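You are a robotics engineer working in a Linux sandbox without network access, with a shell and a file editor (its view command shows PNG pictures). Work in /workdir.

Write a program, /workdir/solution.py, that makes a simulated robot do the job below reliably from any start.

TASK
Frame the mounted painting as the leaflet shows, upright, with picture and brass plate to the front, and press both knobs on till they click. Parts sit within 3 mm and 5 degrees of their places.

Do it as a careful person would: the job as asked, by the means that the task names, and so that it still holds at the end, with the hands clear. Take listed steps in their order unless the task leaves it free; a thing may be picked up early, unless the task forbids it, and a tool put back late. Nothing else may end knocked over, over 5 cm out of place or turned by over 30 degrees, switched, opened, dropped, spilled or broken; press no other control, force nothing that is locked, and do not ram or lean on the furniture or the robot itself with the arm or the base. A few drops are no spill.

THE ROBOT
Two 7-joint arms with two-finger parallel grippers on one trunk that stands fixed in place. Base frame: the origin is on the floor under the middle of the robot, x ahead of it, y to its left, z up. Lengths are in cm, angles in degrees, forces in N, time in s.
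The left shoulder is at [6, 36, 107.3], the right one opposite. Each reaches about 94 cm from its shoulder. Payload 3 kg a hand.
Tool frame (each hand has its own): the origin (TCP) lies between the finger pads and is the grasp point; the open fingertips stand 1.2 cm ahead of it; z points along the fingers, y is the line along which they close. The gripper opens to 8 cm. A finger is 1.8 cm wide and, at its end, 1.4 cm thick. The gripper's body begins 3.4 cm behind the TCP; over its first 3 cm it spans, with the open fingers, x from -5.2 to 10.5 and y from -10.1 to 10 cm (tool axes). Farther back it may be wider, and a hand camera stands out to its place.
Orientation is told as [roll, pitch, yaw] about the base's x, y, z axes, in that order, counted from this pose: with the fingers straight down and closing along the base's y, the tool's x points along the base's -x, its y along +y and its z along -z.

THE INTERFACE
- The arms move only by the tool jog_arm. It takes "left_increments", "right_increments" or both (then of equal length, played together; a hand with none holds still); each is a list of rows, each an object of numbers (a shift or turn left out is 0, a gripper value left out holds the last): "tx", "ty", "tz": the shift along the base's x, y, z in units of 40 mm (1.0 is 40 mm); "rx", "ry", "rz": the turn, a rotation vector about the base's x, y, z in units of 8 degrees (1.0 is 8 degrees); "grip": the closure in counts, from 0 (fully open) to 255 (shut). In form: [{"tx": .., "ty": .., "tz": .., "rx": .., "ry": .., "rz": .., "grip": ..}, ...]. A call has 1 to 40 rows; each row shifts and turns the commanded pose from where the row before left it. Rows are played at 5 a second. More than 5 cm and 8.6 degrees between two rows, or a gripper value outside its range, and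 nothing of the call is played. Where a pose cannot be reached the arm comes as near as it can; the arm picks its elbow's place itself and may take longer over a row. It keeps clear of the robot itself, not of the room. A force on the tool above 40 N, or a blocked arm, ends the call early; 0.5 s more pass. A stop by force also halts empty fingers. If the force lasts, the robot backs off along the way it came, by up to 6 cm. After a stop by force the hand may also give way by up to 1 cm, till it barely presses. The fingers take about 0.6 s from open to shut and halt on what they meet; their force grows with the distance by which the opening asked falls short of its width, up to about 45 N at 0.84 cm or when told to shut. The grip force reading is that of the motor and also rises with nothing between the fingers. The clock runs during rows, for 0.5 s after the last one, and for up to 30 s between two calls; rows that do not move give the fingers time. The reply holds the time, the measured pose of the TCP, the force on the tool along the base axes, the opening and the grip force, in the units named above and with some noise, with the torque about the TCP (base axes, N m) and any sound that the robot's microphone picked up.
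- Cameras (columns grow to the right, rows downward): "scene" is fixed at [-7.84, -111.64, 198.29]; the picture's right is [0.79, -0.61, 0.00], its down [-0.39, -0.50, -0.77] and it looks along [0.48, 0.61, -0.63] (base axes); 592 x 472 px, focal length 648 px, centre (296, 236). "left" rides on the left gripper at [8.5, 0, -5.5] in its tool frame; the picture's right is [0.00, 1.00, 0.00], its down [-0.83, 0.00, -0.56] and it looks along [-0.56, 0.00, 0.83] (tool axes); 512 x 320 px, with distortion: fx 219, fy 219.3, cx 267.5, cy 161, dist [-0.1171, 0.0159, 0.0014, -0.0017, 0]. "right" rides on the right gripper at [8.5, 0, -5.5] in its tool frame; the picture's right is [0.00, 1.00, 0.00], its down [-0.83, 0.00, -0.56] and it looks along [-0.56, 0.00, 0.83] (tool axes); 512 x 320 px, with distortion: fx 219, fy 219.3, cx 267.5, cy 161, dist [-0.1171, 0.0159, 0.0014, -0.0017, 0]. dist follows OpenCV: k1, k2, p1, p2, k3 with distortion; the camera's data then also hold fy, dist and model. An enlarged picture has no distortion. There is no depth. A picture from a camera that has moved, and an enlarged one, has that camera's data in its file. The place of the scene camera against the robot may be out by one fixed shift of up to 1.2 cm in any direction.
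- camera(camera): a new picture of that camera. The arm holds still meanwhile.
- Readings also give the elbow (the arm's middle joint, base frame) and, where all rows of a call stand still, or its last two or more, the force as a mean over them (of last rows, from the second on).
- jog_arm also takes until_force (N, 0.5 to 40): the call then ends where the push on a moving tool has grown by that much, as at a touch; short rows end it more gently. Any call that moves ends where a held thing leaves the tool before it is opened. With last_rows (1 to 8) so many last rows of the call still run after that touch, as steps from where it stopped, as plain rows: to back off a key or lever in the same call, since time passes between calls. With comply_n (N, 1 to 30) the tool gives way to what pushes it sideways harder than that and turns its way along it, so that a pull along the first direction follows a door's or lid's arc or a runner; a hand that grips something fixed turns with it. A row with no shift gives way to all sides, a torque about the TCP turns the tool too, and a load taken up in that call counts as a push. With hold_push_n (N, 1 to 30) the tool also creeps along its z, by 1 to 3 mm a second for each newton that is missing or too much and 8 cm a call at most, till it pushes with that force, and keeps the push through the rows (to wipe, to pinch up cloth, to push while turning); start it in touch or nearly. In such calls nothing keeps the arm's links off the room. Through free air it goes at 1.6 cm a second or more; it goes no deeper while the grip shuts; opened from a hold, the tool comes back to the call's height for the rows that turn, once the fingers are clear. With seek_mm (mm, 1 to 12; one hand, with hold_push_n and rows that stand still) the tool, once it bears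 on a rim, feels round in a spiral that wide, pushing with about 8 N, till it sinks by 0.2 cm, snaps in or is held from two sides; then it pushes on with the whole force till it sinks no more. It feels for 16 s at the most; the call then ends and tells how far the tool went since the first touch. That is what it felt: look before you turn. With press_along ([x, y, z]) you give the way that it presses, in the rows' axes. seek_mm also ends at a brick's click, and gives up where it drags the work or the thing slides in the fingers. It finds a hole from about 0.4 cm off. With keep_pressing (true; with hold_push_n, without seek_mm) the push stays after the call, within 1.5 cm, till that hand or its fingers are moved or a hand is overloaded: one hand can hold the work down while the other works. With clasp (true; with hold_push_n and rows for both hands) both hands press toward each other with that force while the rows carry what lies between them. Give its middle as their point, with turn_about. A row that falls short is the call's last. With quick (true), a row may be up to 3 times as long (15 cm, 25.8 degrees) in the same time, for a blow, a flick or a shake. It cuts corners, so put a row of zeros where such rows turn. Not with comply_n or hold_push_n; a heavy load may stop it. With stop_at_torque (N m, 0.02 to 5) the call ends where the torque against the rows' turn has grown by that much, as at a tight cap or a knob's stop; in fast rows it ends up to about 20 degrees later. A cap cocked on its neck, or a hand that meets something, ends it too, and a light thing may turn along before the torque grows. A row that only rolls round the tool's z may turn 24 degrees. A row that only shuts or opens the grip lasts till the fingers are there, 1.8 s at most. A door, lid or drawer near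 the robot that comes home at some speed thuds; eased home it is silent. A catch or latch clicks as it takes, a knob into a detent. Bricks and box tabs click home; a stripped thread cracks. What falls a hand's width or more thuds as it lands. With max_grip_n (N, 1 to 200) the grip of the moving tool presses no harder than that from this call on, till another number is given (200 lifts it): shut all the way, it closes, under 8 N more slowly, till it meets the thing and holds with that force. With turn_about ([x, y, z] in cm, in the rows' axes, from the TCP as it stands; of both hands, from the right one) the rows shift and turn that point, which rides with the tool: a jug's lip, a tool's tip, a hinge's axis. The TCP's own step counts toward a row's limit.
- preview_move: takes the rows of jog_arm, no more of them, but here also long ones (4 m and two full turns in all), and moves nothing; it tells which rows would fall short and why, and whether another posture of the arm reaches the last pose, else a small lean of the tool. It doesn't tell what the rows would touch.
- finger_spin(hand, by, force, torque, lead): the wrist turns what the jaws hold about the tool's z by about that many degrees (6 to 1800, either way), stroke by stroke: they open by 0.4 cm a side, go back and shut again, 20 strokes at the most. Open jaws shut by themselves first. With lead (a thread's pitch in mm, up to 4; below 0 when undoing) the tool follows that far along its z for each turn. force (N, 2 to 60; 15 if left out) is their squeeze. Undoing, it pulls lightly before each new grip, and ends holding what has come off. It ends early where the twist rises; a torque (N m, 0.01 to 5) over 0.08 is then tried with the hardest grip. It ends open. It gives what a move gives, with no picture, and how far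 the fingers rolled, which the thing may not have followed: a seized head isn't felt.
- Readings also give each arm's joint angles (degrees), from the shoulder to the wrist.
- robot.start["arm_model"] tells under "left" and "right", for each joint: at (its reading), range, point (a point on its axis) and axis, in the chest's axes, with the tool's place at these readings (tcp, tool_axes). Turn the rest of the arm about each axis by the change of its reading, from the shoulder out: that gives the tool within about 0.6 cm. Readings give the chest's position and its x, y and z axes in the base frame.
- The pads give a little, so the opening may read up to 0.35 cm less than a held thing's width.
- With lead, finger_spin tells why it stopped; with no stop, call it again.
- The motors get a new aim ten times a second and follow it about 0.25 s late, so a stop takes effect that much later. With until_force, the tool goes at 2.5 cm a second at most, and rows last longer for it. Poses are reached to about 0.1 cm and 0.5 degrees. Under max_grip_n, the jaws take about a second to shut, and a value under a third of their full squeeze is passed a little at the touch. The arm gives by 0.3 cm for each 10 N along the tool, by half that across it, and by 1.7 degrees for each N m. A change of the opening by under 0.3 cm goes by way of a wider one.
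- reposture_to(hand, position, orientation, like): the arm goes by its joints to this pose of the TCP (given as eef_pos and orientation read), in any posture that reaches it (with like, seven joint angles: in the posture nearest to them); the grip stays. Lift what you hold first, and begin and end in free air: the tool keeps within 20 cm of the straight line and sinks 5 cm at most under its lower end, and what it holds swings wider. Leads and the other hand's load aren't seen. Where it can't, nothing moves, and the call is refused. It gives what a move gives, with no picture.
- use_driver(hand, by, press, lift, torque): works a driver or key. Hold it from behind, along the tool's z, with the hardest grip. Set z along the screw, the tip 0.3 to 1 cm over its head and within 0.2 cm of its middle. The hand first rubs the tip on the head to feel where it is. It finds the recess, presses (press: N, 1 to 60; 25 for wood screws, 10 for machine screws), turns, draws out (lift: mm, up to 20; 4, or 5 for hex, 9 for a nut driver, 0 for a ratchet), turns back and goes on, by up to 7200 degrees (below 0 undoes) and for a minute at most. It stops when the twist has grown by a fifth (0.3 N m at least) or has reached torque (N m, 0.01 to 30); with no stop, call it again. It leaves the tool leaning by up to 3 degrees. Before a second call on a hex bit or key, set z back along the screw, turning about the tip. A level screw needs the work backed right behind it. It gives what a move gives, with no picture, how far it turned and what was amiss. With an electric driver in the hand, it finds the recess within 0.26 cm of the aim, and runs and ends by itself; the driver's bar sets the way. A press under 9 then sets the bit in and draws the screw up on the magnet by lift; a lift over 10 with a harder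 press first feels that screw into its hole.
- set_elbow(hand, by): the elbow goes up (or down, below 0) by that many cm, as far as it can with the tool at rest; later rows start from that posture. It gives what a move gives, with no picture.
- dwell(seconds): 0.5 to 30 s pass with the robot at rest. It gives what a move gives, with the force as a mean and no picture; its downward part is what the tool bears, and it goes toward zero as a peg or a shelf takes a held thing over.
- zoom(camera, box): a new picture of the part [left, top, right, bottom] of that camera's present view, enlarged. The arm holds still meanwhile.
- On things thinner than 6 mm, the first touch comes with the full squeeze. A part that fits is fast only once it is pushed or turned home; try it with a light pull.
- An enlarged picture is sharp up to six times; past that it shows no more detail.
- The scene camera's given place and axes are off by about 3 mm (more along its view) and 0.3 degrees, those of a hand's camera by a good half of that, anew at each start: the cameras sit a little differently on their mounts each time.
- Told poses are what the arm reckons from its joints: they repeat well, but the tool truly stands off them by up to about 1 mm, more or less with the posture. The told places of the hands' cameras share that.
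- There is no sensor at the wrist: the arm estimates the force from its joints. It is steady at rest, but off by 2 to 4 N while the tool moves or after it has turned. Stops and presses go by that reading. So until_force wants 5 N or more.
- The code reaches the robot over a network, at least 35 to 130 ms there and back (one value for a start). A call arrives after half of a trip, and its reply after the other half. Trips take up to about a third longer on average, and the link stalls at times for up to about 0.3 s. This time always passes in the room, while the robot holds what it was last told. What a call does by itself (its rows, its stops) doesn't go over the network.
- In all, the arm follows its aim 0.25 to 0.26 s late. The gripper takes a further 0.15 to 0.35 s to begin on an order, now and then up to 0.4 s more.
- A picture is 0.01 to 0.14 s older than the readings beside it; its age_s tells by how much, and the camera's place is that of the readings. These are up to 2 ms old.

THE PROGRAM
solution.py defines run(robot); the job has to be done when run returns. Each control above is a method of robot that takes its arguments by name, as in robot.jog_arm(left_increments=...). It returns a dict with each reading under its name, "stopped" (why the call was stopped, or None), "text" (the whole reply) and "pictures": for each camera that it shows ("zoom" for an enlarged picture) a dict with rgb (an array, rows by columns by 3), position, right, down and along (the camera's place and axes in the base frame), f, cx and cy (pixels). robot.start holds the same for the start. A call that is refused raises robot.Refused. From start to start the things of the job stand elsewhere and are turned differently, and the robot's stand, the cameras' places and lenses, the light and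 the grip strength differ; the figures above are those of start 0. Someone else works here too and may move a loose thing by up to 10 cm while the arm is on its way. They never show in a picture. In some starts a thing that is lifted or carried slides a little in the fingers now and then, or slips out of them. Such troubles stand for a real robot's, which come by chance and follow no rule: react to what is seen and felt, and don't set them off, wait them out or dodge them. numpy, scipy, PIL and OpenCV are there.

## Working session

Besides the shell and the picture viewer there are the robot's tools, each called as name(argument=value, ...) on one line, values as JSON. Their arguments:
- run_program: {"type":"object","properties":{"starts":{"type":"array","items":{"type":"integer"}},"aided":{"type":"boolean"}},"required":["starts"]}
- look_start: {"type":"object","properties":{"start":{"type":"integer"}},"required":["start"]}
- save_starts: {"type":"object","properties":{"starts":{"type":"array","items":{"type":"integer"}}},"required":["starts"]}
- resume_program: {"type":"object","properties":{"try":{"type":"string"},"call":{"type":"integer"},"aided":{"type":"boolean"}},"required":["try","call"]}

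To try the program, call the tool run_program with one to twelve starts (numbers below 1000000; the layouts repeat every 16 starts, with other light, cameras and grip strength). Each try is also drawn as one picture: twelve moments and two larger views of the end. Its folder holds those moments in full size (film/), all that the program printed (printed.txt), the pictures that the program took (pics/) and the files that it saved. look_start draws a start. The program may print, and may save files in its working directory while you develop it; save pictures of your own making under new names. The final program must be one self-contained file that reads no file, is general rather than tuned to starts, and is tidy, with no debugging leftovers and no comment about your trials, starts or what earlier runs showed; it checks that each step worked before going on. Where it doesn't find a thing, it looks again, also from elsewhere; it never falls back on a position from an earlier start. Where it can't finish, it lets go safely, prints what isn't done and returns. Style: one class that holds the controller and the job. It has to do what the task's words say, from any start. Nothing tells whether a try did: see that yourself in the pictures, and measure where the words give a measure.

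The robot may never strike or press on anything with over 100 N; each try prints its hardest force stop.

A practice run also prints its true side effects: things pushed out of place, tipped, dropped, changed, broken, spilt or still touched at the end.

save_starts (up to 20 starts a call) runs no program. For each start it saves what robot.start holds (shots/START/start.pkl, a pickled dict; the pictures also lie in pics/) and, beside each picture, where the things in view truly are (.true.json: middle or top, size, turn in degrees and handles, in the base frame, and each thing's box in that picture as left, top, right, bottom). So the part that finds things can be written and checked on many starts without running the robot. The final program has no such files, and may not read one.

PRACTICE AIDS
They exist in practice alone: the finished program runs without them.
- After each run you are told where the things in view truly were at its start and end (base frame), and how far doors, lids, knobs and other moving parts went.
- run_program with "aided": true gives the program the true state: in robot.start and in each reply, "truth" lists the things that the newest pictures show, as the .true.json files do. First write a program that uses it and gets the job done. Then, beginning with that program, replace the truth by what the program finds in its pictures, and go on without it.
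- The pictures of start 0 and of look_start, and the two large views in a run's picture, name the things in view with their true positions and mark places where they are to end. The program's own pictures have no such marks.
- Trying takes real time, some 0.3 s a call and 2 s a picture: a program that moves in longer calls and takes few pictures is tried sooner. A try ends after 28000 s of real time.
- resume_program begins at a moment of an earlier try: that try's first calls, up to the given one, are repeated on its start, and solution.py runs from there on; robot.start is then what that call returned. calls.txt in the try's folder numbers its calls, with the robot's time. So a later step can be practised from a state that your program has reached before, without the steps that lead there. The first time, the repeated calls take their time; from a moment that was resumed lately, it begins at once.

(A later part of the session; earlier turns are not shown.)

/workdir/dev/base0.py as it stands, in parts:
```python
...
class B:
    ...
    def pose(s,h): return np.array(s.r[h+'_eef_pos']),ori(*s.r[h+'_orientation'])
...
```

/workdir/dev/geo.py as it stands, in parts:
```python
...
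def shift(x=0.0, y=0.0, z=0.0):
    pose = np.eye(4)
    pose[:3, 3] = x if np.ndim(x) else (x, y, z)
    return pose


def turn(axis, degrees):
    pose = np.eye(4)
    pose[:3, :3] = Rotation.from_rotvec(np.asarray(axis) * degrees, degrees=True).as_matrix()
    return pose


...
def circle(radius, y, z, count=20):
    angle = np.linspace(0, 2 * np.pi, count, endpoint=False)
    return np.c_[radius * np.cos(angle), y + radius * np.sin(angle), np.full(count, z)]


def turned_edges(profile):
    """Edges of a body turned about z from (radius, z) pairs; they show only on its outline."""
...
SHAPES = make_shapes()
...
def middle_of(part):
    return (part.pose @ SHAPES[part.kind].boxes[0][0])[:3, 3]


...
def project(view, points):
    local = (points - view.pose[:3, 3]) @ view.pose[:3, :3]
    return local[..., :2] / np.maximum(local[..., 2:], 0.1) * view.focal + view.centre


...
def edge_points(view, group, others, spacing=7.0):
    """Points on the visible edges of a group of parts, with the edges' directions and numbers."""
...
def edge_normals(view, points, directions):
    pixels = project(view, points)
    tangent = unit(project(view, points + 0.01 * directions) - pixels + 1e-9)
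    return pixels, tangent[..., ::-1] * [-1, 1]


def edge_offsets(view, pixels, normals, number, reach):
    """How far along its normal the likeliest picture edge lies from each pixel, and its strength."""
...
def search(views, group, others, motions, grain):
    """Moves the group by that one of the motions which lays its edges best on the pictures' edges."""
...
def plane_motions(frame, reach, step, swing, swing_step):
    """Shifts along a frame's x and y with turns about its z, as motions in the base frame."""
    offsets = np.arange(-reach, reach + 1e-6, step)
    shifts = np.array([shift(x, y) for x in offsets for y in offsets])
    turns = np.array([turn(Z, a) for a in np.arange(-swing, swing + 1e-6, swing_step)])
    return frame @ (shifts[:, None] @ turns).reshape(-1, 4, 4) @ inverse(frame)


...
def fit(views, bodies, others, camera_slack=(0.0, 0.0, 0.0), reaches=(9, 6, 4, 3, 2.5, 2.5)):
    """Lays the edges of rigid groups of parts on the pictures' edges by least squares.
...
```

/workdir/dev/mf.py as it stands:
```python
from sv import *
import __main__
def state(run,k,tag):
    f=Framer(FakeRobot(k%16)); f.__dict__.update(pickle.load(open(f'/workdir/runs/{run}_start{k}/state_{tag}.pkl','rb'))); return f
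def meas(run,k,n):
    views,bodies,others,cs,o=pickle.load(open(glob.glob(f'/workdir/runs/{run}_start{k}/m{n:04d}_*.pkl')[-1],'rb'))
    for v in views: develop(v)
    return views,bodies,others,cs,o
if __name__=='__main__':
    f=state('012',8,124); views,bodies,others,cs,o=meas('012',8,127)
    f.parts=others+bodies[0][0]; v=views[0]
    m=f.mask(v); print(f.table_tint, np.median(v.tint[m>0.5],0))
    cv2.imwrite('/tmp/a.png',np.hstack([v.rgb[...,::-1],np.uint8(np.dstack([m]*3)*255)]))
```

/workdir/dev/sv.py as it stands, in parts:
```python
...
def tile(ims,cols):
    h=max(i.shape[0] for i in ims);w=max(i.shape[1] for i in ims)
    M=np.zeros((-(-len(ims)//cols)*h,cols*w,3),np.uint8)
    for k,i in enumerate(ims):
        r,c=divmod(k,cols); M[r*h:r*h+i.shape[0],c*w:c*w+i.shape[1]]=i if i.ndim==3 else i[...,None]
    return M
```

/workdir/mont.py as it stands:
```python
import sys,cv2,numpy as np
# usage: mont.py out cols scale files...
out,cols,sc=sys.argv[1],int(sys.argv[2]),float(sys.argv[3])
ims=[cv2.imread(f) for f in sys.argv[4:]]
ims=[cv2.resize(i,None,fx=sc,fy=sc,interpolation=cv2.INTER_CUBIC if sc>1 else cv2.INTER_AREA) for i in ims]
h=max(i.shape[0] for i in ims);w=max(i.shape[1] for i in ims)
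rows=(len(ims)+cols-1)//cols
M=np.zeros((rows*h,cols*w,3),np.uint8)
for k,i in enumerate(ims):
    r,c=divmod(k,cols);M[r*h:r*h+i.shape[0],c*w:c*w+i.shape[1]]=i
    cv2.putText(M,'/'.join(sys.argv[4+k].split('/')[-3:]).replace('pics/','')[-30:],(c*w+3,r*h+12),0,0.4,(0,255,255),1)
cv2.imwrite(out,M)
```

```bash
cd /workdir/runs/014_start5; sed 's/array//g; s/  */ /g' log.txt | cut -c1-260 | tail -n 32; cd ../014_start8; echo; sed 's/array//g; s/  */ /g' log.txt | cut -c1-330 | tail -n 48
```

```text
[55 101s] parked [58.06 20.04 76.6 ]
[55 101s] === park knob [ 67.53 -21.08 76.1 ]
[55 101s] grip knob right (0, 0) [0. 0. 1.55] 0.2
[61 109s] fit m0061_005_knob [('knob', 0.69, 42, ([-0.06, 0.08, 0. , -0. , -0. , -0.23]))] 
[61 109s] match knob 0.69 misfit 0.0
[63 113s] jog right {'until_force': 9} [67.53, -21.26, 76.57] F [-1.1, -0.3, 0.3] w 4.18 []
[64 114s] hold right knob at [0. 0. 1.56] z [ 0. 0. -1.] w 1.98 tool [ 67.52 -21.27 76.56] q [ 11. 42. 2. 106. -3. 32. -45.]
[65 117s] jog right {} [67.37, -21.22, 81.48] F [-0.4, -2.0, 1.6] w 0.0 ['stopped in row 9 (right hand): the held thing left the tool; the commanded pose is now the measured one']
[66 118s] TROUBLE the knob slipped out of the right hand ['place_plinth', 'park', 'park', 'pick', 'glide', 'check_loads']
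[93 159s] SURVEY 15 [('leaflet', [106.0, -5.1, 88.2]), ('plinth', [79.9, -16.2, 76.2]), ('pane', [82.4, -56.4, 84.5]), ('board', [86.4, 7.3, 84.5]), ('mount', [76.4, 24.6, 84.5]), ('painting', [87.7, -42.8, 84.5]), ('rail', [60.1, -46.0, 75.7]), ('post', [57.9
[93 159s] === park knob [ 67.1 -13.03 76.1 ]
[93 159s] grip knob right (0, 0) [0. 0. 1.55] 0.2
[98 172s] fit m0098_006_knob [('knob', 0.69, 42, ([-0.03, -0.11, 0. , -0. , 0. , -0.26]))] 
[98 172s] match knob 0.69 misfit 0.0
[100 175s] jog right {'until_force': 9} [67.06, -13.06, 76.51] F [0.4, 0.5, 0.4] w 4.22 []
[101 176s] hold right knob at [0.03 0.05 1.51] z [-0. -0.01 -1. ] w 1.98 tool [ 67.06 -13.06 76.51] q [ 18. 44. 3. 101. -4. 35. -37.]
[106 186s] jog right {'until_force': 6} [67.97, -42.2, 76.82] F [-1.5, -0.1, 0.4] w 1.98 ['stopped in row 6 (right hand): the force on the tool changed by as much as was asked; the commanded pose now l']
[109 189s] fit m0109_007_knob [('knob', 0.61, 41, ([-0.01, -0.03, 0. , -0. , 0. , -0.16]))] 
[109 189s] match knob 0.61 misfit 0.08
[109 189s] parked [ 67.99 -42.28 76.1 ]
[109 189s] === park knob [ 62.33 -17.83 76.1 ]
[109 189s] grip knob right (0, 0) [0. 0. 1.55] 0.1
[112 192s] fit m0112_008_knob [('knob', 0.4, 42, ([ 0.11, 0.02, -0. , -0. , 0. , -0.31]))] 
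[112 192s] match knob 0.4 misfit 0.0
[114 196s] jog right {'until_force': 9} [62.73, -17.84, 76.44] F [1.5, 0.9, -0.1] w 4.14 []
[117 201s] TROUBLE the fingers missed the knob ['place_plinth', 'park', 'park', 'pick', 'grip', 'grip']
[143 239s] SURVEY 15 [('leaflet', [106.1, -5.2, 88.2]), ('plinth', [79.9, -16.2, 76.2]), ('pane', [82.3, -56.4, 84.5]), ('board', [86.4, 7.2, 84.5]), ('mount', [76.5, 24.6, 84.5]), ('painting', [87.6, -42.8, 84.5]), ('rail', [60.0, -45.9, 75.7]), ('post', [57.
[143 239s] === park knob [ 62.72 -17.89 76.1 ]
[143 239s] grip knob right (0, 0) [0. 0. 1.55] 0.2
[147 248s] fit m0147_009_knob [('knob', 0.26, 42, ([-0.05, -0.12, 0. , -0. , -0. , -0.14]))] 
[147 248s] match knob 0.26 misfit 0.16
[147 248s] TROUBLE the knob is not where it was ['place_plinth', 'park', 'park', 'pick', 'grip', 'grip', 'refind']

[100 174s] jog right {'hold_push_n': 12} [64.35, -6.09, 78.62] F [4.1, -1.2, 11.8] w 8.0 []
[102 175s] fit m0102_010_plinth [('plinth', 0.84, 150, ([-0.16, -0.06, -0. , 0. , 0. , 0.67]))] 
[102 175s] match plinth 0.84 misfit 0.0
[124 211s] fit m0124_011_plinth [('plinth', 0.99, 1314, ([ 0.07, -0.04, -0.08, -0.02, -0. , 0.1 ]))] {'left': ([ 0.02, -0.04, -0.26, -0.24, -0.08, 0.03, 0.34]), 'right': ([ 0.15, 0.11, -0.2 , 0.22, -0.15, -0.17, -0.01])}
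[124 211s] STATE 124 cpu 24
[124 211s] === install post
[124 211s] === slide pane [ 65.16 -42.2 84.5 ]
[124 211s] grip pane right (0, 0) [ 0. 0. 16.8] 0.2
[127 216s] fit m0127_012_pane [('pane', 0.99, 106, ([-0.01, 0.01, -0. , -0.13, -0.17, 0.04]))] 
[127 216s] match pane 0.99 misfit 0.0
[129 219s] jog right {'until_force': 9} [65.0, -42.09, 92.41] F [0.6, -0.9, 0.0] w 3.19 []
[130 220s] hold right pane at [-0. 0. 16.83] z [ 0. -0. -1.] w 0.15 tool [ 65.01 -42.09 92.42] q [ -8. 18. 2. 118. -2. 43. -58.]
[133 229s] slid [ 65.32 -44.09 84.53] -85.9041887816913
[133 229s] grip post right (0, 0) [-0.45 0. 8.5 ] 0.1
[138 234s] fit m0138_013_post [('post', 0.98, 90, ([-0.08, 0.09, 0. , -0. , 0. , -0.1 ]))] 
[138 234s] match post 0.98 misfit 0.0
[140 238s] jog right {'until_force': 9} [69.21, -30.76, 77.03] F [0.9, 0.1, 0.0] w 4.15 []
[141 240s] hold right post at [-0.44 0. 8.46] z [1. 0. 0.] w 2.17 tool [ 69.21 -30.76 77.04] q [ 5. 41. -0. 106. 0. 33. 2.]
[147 250s] fit m0147_014_post [('post', 1.0, 85, ([ 0.23, 0.03, -0.16, 0.44, -0.33, 0.89]))] 
[148 250s] ribbing (np.float64(1.0), np.float64(0.004041660780625091))
[153 256s] fit m0153_015_post [('post', 0.99, 95, ([-0.16, -0.01, 0.06, -0.3 , 0.44, -0.57]))] 
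[155 259s] jog left {'until_force': 9} [69.7, 5.5, 100.6] F [0.9, 0.1, -0.1] w 5.7 []
[156 261s] hold left post at [-0. 0.06 17.42] z [ 0. -0. -1.] w 3.19 tool [ 69.7 5.49 100.63] q [12. 27. 5. 98. 58. 56. -9.]
[168 280s] fit m0168_016_post [('post', 0.53, 159, ([ 0. , -0.11, -0.09, -0.2 , -0.01, 0.12]))] 
[169 280s] fit m0169_017_post [('post', 0.54, 269, ([-0.09, 0.01, 0.1 , -0.09, 0.16, 0.14])), ('plinth', 0.96, 301, ([ 0. , -0.04, -0.02, 0.02, 0.02, 0.02]))] 
[176 288s] settled 7 miss [ 0.04 -0.05 0.95] [-0.4 -0.37 -0.16]
[178 288s] fit m0178_018_post [('post', 0.52, 291, ([ 0.04, 0.07, -0.09, -0.25, -0.09, -0.06])), ('plinth', 0.87, 312, ([ 0.04, 0.03, -0.02, 0.01, 0.02, -0.08]))] 
[185 296s] settled 7 miss [0.04 0.06 1.02] [-0.46 -0.58 -0.25]
[186 297s] jog left {'until_force': 6} [64.44, 0.35, 96.23] F [-0.3, -0.1, 2.9] w 3.19 ['stopped in row 4 (left hand): the force on the tool changed by as much as was asked; the commanded pose now li']
[194 306s] settled 7 miss [ 0.05 -0.05 0.66] [-0.36 -0.48 -0.25]
[196 306s] fit m0196_019_post [('post', 0.51, 291, ([ 0.06, 0.05, 0.21, 0.22, -0.23, -0.16])), ('plinth', 0.91, 311, ([ 0.03, 0.02, -0.02, -0.01, 0. , -0.01]))] 
[203 313s] settled 7 miss [-0. -0.03 1.13] [-0.42 -0.41 0.01]
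[204 315s] jog left {'until_force': 6} [64.53, 0.31, 96.19] F [0.1, -0.5, 2.2] w 3.19 ['stopped in row 5 (left hand): the force on the tool changed by as much as was asked; the commanded pose now li']
[212 323s] settled 7 miss [ 0.04 -0.03 0.83] [-0.63 -0.61 -0.09]
[214 323s] fit m0214_020_post [('post', 0.51, 293, ([ 0.05, 0.07, 0.06, 0.36, -0.15, -0.06])), ('plinth', 0.94, 313, ([-0. , 0.04, -0.01, -0.02, -0.04, 0.03]))] 
[221 330s] settled 7 miss [0.02 0.03 1.16] [-0.16 -0.82 -0.2 ]
[222 332s] jog left {'until_force': 6} [64.45, 0.42, 96.1] F [0.1, 0.5, 1.8] w 3.19 ['stopped in row 5 (left hand): the force on the tool changed by as much as was asked; the commanded pose now li']
[230 340s] settled 7 miss [ 0.06 -0.04 0.8 ] [ 0.04 -0.93 -0.2 ]
[232 340s] fit m0232_021_post [('post', 0.52, 293, ([-0.02, 0.13, 0.08, 0.43, -0. , -0.08])), ('plinth', 0.92, 310, ([-0. , 0.02, -0. , 0.01, 0. , -0.02]))] 
[234 343s] jog left {} [64.76, 0.14, 95.98] F [-0.5, 1.1, 5.6] w 3.19 ['stopped in row 2 (left hand): the force on the tool passed its limit at 45 N (the readings are from after the ']
[237 346s] settled 5 miss [ 0.01 -0.03 1.05] [-0.74 -0.42 0.14]
[238 348s] jog left {'until_force': 6} [64.44, 0.52, 95.96] F [0.2, -1.1, 1.0] w 3.19 ['stopped in row 5 (left hand): the force on the tool changed by as much as was asked; the commanded pose now li']
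[241 350s] settled 2 miss [-0.02 0. 0.73] [0.27 0.37 0.15]
[243 350s] fit m0243_022_post [('post', 0.48, 295, ([ 0.04, 0.33, 0.16, 1.27, -0.09, 0.14])), ('plinth', 0.94, 305, ([-0.02, 0.02, -0. , 0.01, 0.01, 0.07]))] 
[245 353s] jog left {} [64.78, 0.25, 95.96] F [0.4, -0.1, 3.8] w 3.19 ['stopped in row 2 (left hand): the force on the tool passed its limit at 47 N (the readings are from after the ']
[251 359s] settled 8 miss [ 0.03 -0.02 1.17] [ 0.01 -1.01 -0.17]
[252 361s] jog left {'until_force': 6} [64.26, 0.31, 95.93] F [1.4, 0.3, 1.0] w 3.19 ['stopped in row 5 (left hand): the force on the tool changed by as much as was asked; the commanded pose now li']
[253 362s] TROUBLE the post won't go in ['install', 'install']
```

```bash
cd /workdir/runs/014_start8; python3 ../../mont.py /tmp/a.png 2 0.8 m0147_014_post.jpg m0153_015_post.jpg m0168_016_post.jpg; python3 ../../mont.py /tmp/b.png 1 1 m0169_017_post.jpg m0178_018_post.jpg; cd ../014_start5; python3 ../../mont.py /tmp/c.png 2 0.8 m0061_005_knob.jpg m0112_008_knob.jpg m0147_009_knob.jpg m0109_007_knob.jpg
```

```text
(no output)
```

View /tmp/a.png

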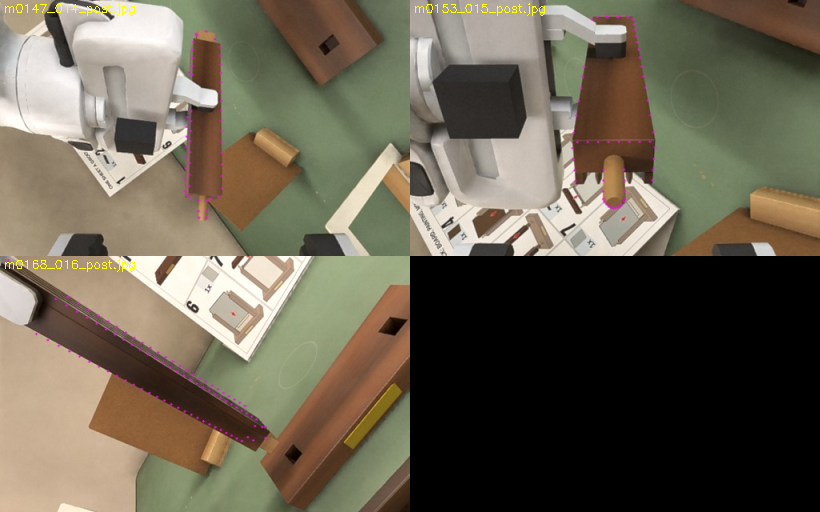

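View /tmp/b.png

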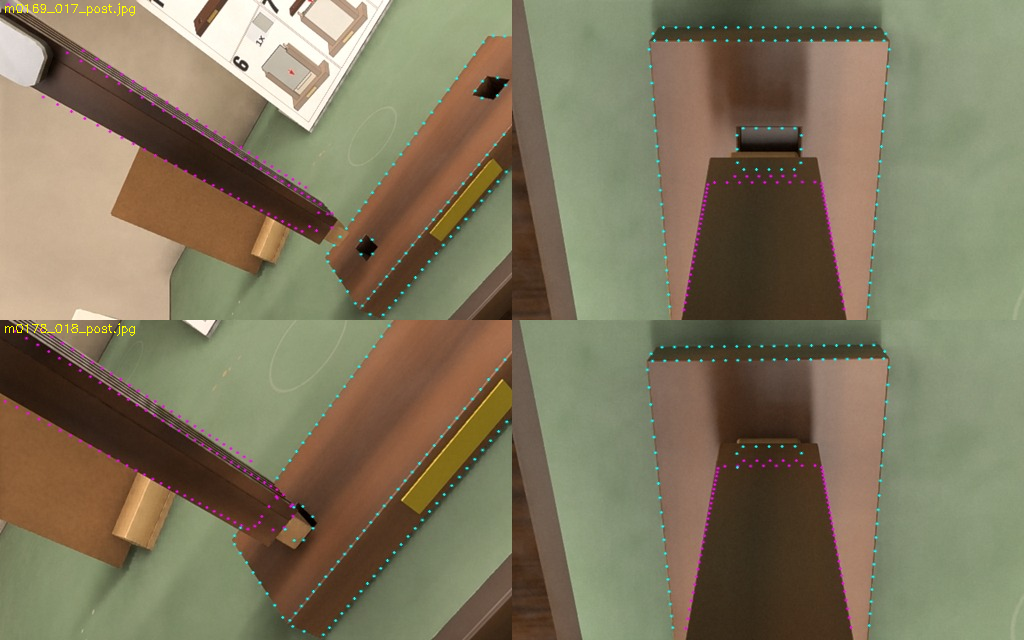

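View /tmp/c.png

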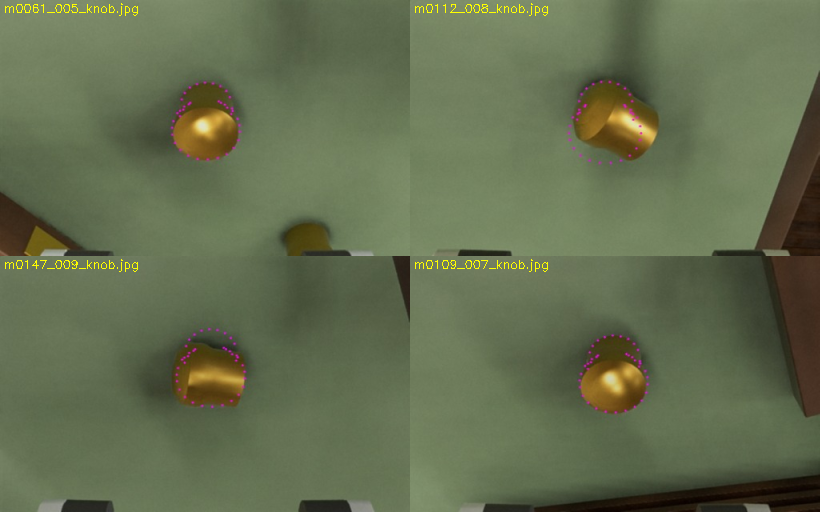

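```bash
cd /workdir/dev; export OMP_NUM_THREADS=1 OPENBLAS_NUM_THREADS=1; cat sv.py; cat > /tmp/k.py <<'E'
from mf import *
ims=[]
for n in (61,112,147):
    v=meas('014',5,n)[0][0]; print(v.focal, v.pose[:3,3], v.pose[:3,2])
    b=meas('014',5,n)[1][0][0][0]
    c=project(v,middle_of(b)).astype(int)
    ims.append(cv2.resize(v.rgb[c[1]-70:c[1]+70,c[0]-70:c[0]+70,::-1],None,fx=3,fy=3,interpolation=cv2.INTER_CUBIC))
cv2.imwrite('/tmp/a.png',np.hstack(ims))
E
PYTHONPATH=. python3 /tmp/k.py
```

```text
from fake import *
import glob
def load(k):
    f=glob.glob(f'/workdir/runs/01[01]_start{k+16}/survey_*.pkl')[0]
    views,T=pickle.load(open(f,'rb'))
    for v in views: develop(v)
    return views,T
def relab(v):
    v.lab=cv2.cvtColor(cv2.GaussianBlur(v.rgb.astype(np.float32)/255,(0,0),0.8),cv2.COLOR_RGB2Lab)*np.float32([0.8,1,1])
def tile(ims,cols):
    h=max(i.shape[0] for i in ims);w=max(i.shape[1] for i in ims)
    M=np.zeros((-(-len(ims)//cols)*h,cols*w,3),np.uint8)
    for k,i in enumerate(ims):
        r,c=divmod(k,cols); M[r*h:r*h+i.shape[0],c*w:c*w+i.shape[1]]=i if i.ndim==3 else i[...,None]
    return MTraceback (most recent call last):
  File "/tmp/k.py", line 1, in <module>
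    from mf import *
  File "/workdir/dev/mf.py", line 1, in <module>
    from sv import *
  File "/workdir/dev/sv.py", line 1, in <module>
    from fake import *
  File "/workdir/dev/fake.py", line 9, in <module>
    from sol_fake import *
  File "/tmp/sol_fake.py", line 5, in <module>
    import cv2
ModuleNotFoundError: No module named 'cv2'
```

View /tmp/a.png

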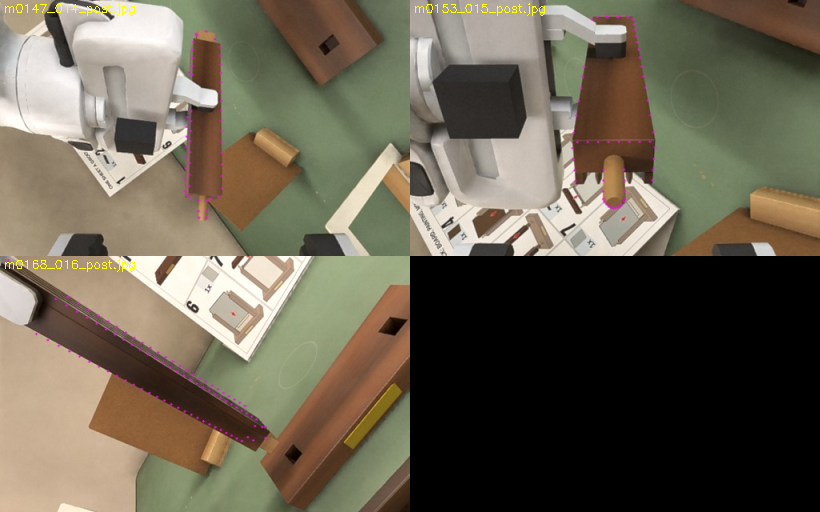

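```bash
cd /workdir/dev; export OMP_NUM_THREADS=1 OPENBLAS_NUM_THREADS=1; cp /tmp/k.py k.py; python3 k.py
```

```text
560.2 [ 63.31 -28.29  88.59] [ 0.28  0.49 -0.83]
599.8 [ 63.09 -26.35  88.55] [-0.04  0.56 -0.83]
555.0 [ 58.95 -25.45  88.47] [ 0.25  0.5  -0.83]
```

View /tmp/a.png

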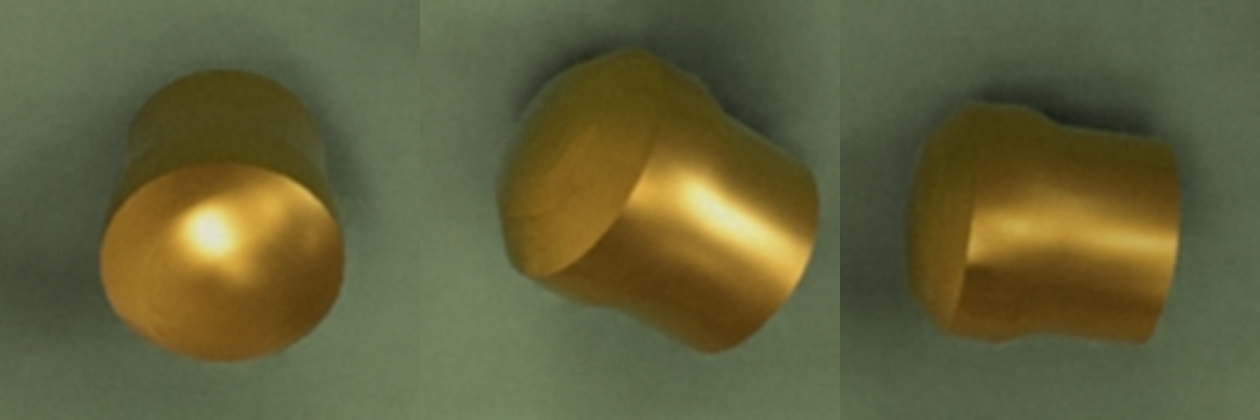

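```bash
cd /workdir/dev; export OMP_NUM_THREADS=1 OPENBLAS_NUM_THREADS=1; cat > k.py <<'E'
from mf import *
from scipy.optimize import minimize
data=[]
for run,k,n,lying in (('014',5,61,0),('014',5,98,0),('014',5,109,0),('013',8,117,0),('014',5,112,1),('014',5,147,1)):
    v,b,*_=meas(run,k,n); data.append((v[0],b[0][0][0],lying))
def prof(p):
    rf,z1,rh,z2,z3,top=p
    return [(0.01,0),(rf,0),(rf,z1),(rh,z2),(rh,z3),(0.77*rh,z3+(top-z3)*.52),(0.4*rh,z3+(top-z3)*.88),(0.01,top)]
def setp(p): SHAPES['knob'].edges=np.array(turned_edges(prof(p)))
p0=np.array([.88,1.1,1.05,1.3,1.8,2.25]); setp(p0)
poses=[]
for v,k,l in data:
    if l:
        k.pose=shift(*middle_of(k)[:2],76.0)@turn(Y,83)@shift(0,0,-1.1)
        search([v],[k],[],plane_motions(shift(middle_of(k)),1,0.1,180,6),0.05)
    fit([v],[([k],shift(middle_of(k)),np.array([.5,.5,0,0,0,30]))],[]); poses.append(k.pose)
def cost(p,show=False):
    setp(p); c=0; ims=[]
    for (v,k,l),P in zip(data,poses):
        k.pose=P
        m=fit([v],[([k],shift(middle_of(k)),np.array([.5,.5,.05*l,8*l,8*l,30]))],[],reaches=(4,3,3))[0]
        pts,d,num=edge_points(v,[k],[],3.); px,nr=edge_normals(v,pts,d); off,st=edge_offsets(v,px,nr,num,5)
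        c+=np.mean(np.minimum(np.abs(off),3))
        if show:
            print(m,k.pose[:3,2],k.pose[:3,3])
            im=cv2.resize(v.rgb[...,::-1],None,fx=3,fy=3,interpolation=cv2.INTER_CUBIC)
            for u in px: cv2.circle(im,tuple(np.int32(u*3+1.5)),2,(255,0,255),-1)
            cc=np.int32(project(v,middle_of(k))*3); ims.append(im[cc[1]-170:cc[1]+170,cc[0]-170:cc[0]+170])
    if show: cv2.imwrite('/tmp/a.png',tile(ims,3))
    return c
r=minimize(cost,p0,method='Nelder-Mead',options=dict(initial_simplex=np.vstack([p0,p0+0.08*np.eye(6)]),maxfev=200))
print(r.x,r.fun,cost(p0)); cost(r.x,True)
E
python3 k.py
```

```text
[0.94 0.87 1.05 1.37 1.78 2.29] 2.78985462729577 6.629834989330675
[(np.float64(0.90625), 32)] [0. 0. 1.] [ 67.5  -21.21  75.  ]
[(np.float64(0.8529411764705882), 34)] [0. 0. 1.] [ 67.1 -13.1  75. ]
[(np.float64(0.90625), 32)] [0. 0. 1.] [ 68.02 -42.24  75.  ]
[(np.float64(0.875), 32)] [ 0. -0.  1.] [ 68.1  -15.13  75.  ]
[(np.float64(0.975), 40)] [ 0.79 -0.58  0.19] [ 61.59 -17.28  75.8 ]
[(np.float64(0.8717948717948718), 39)] [ 0.78 -0.62  0.09] [ 61.88 -17.33  75.87]
```

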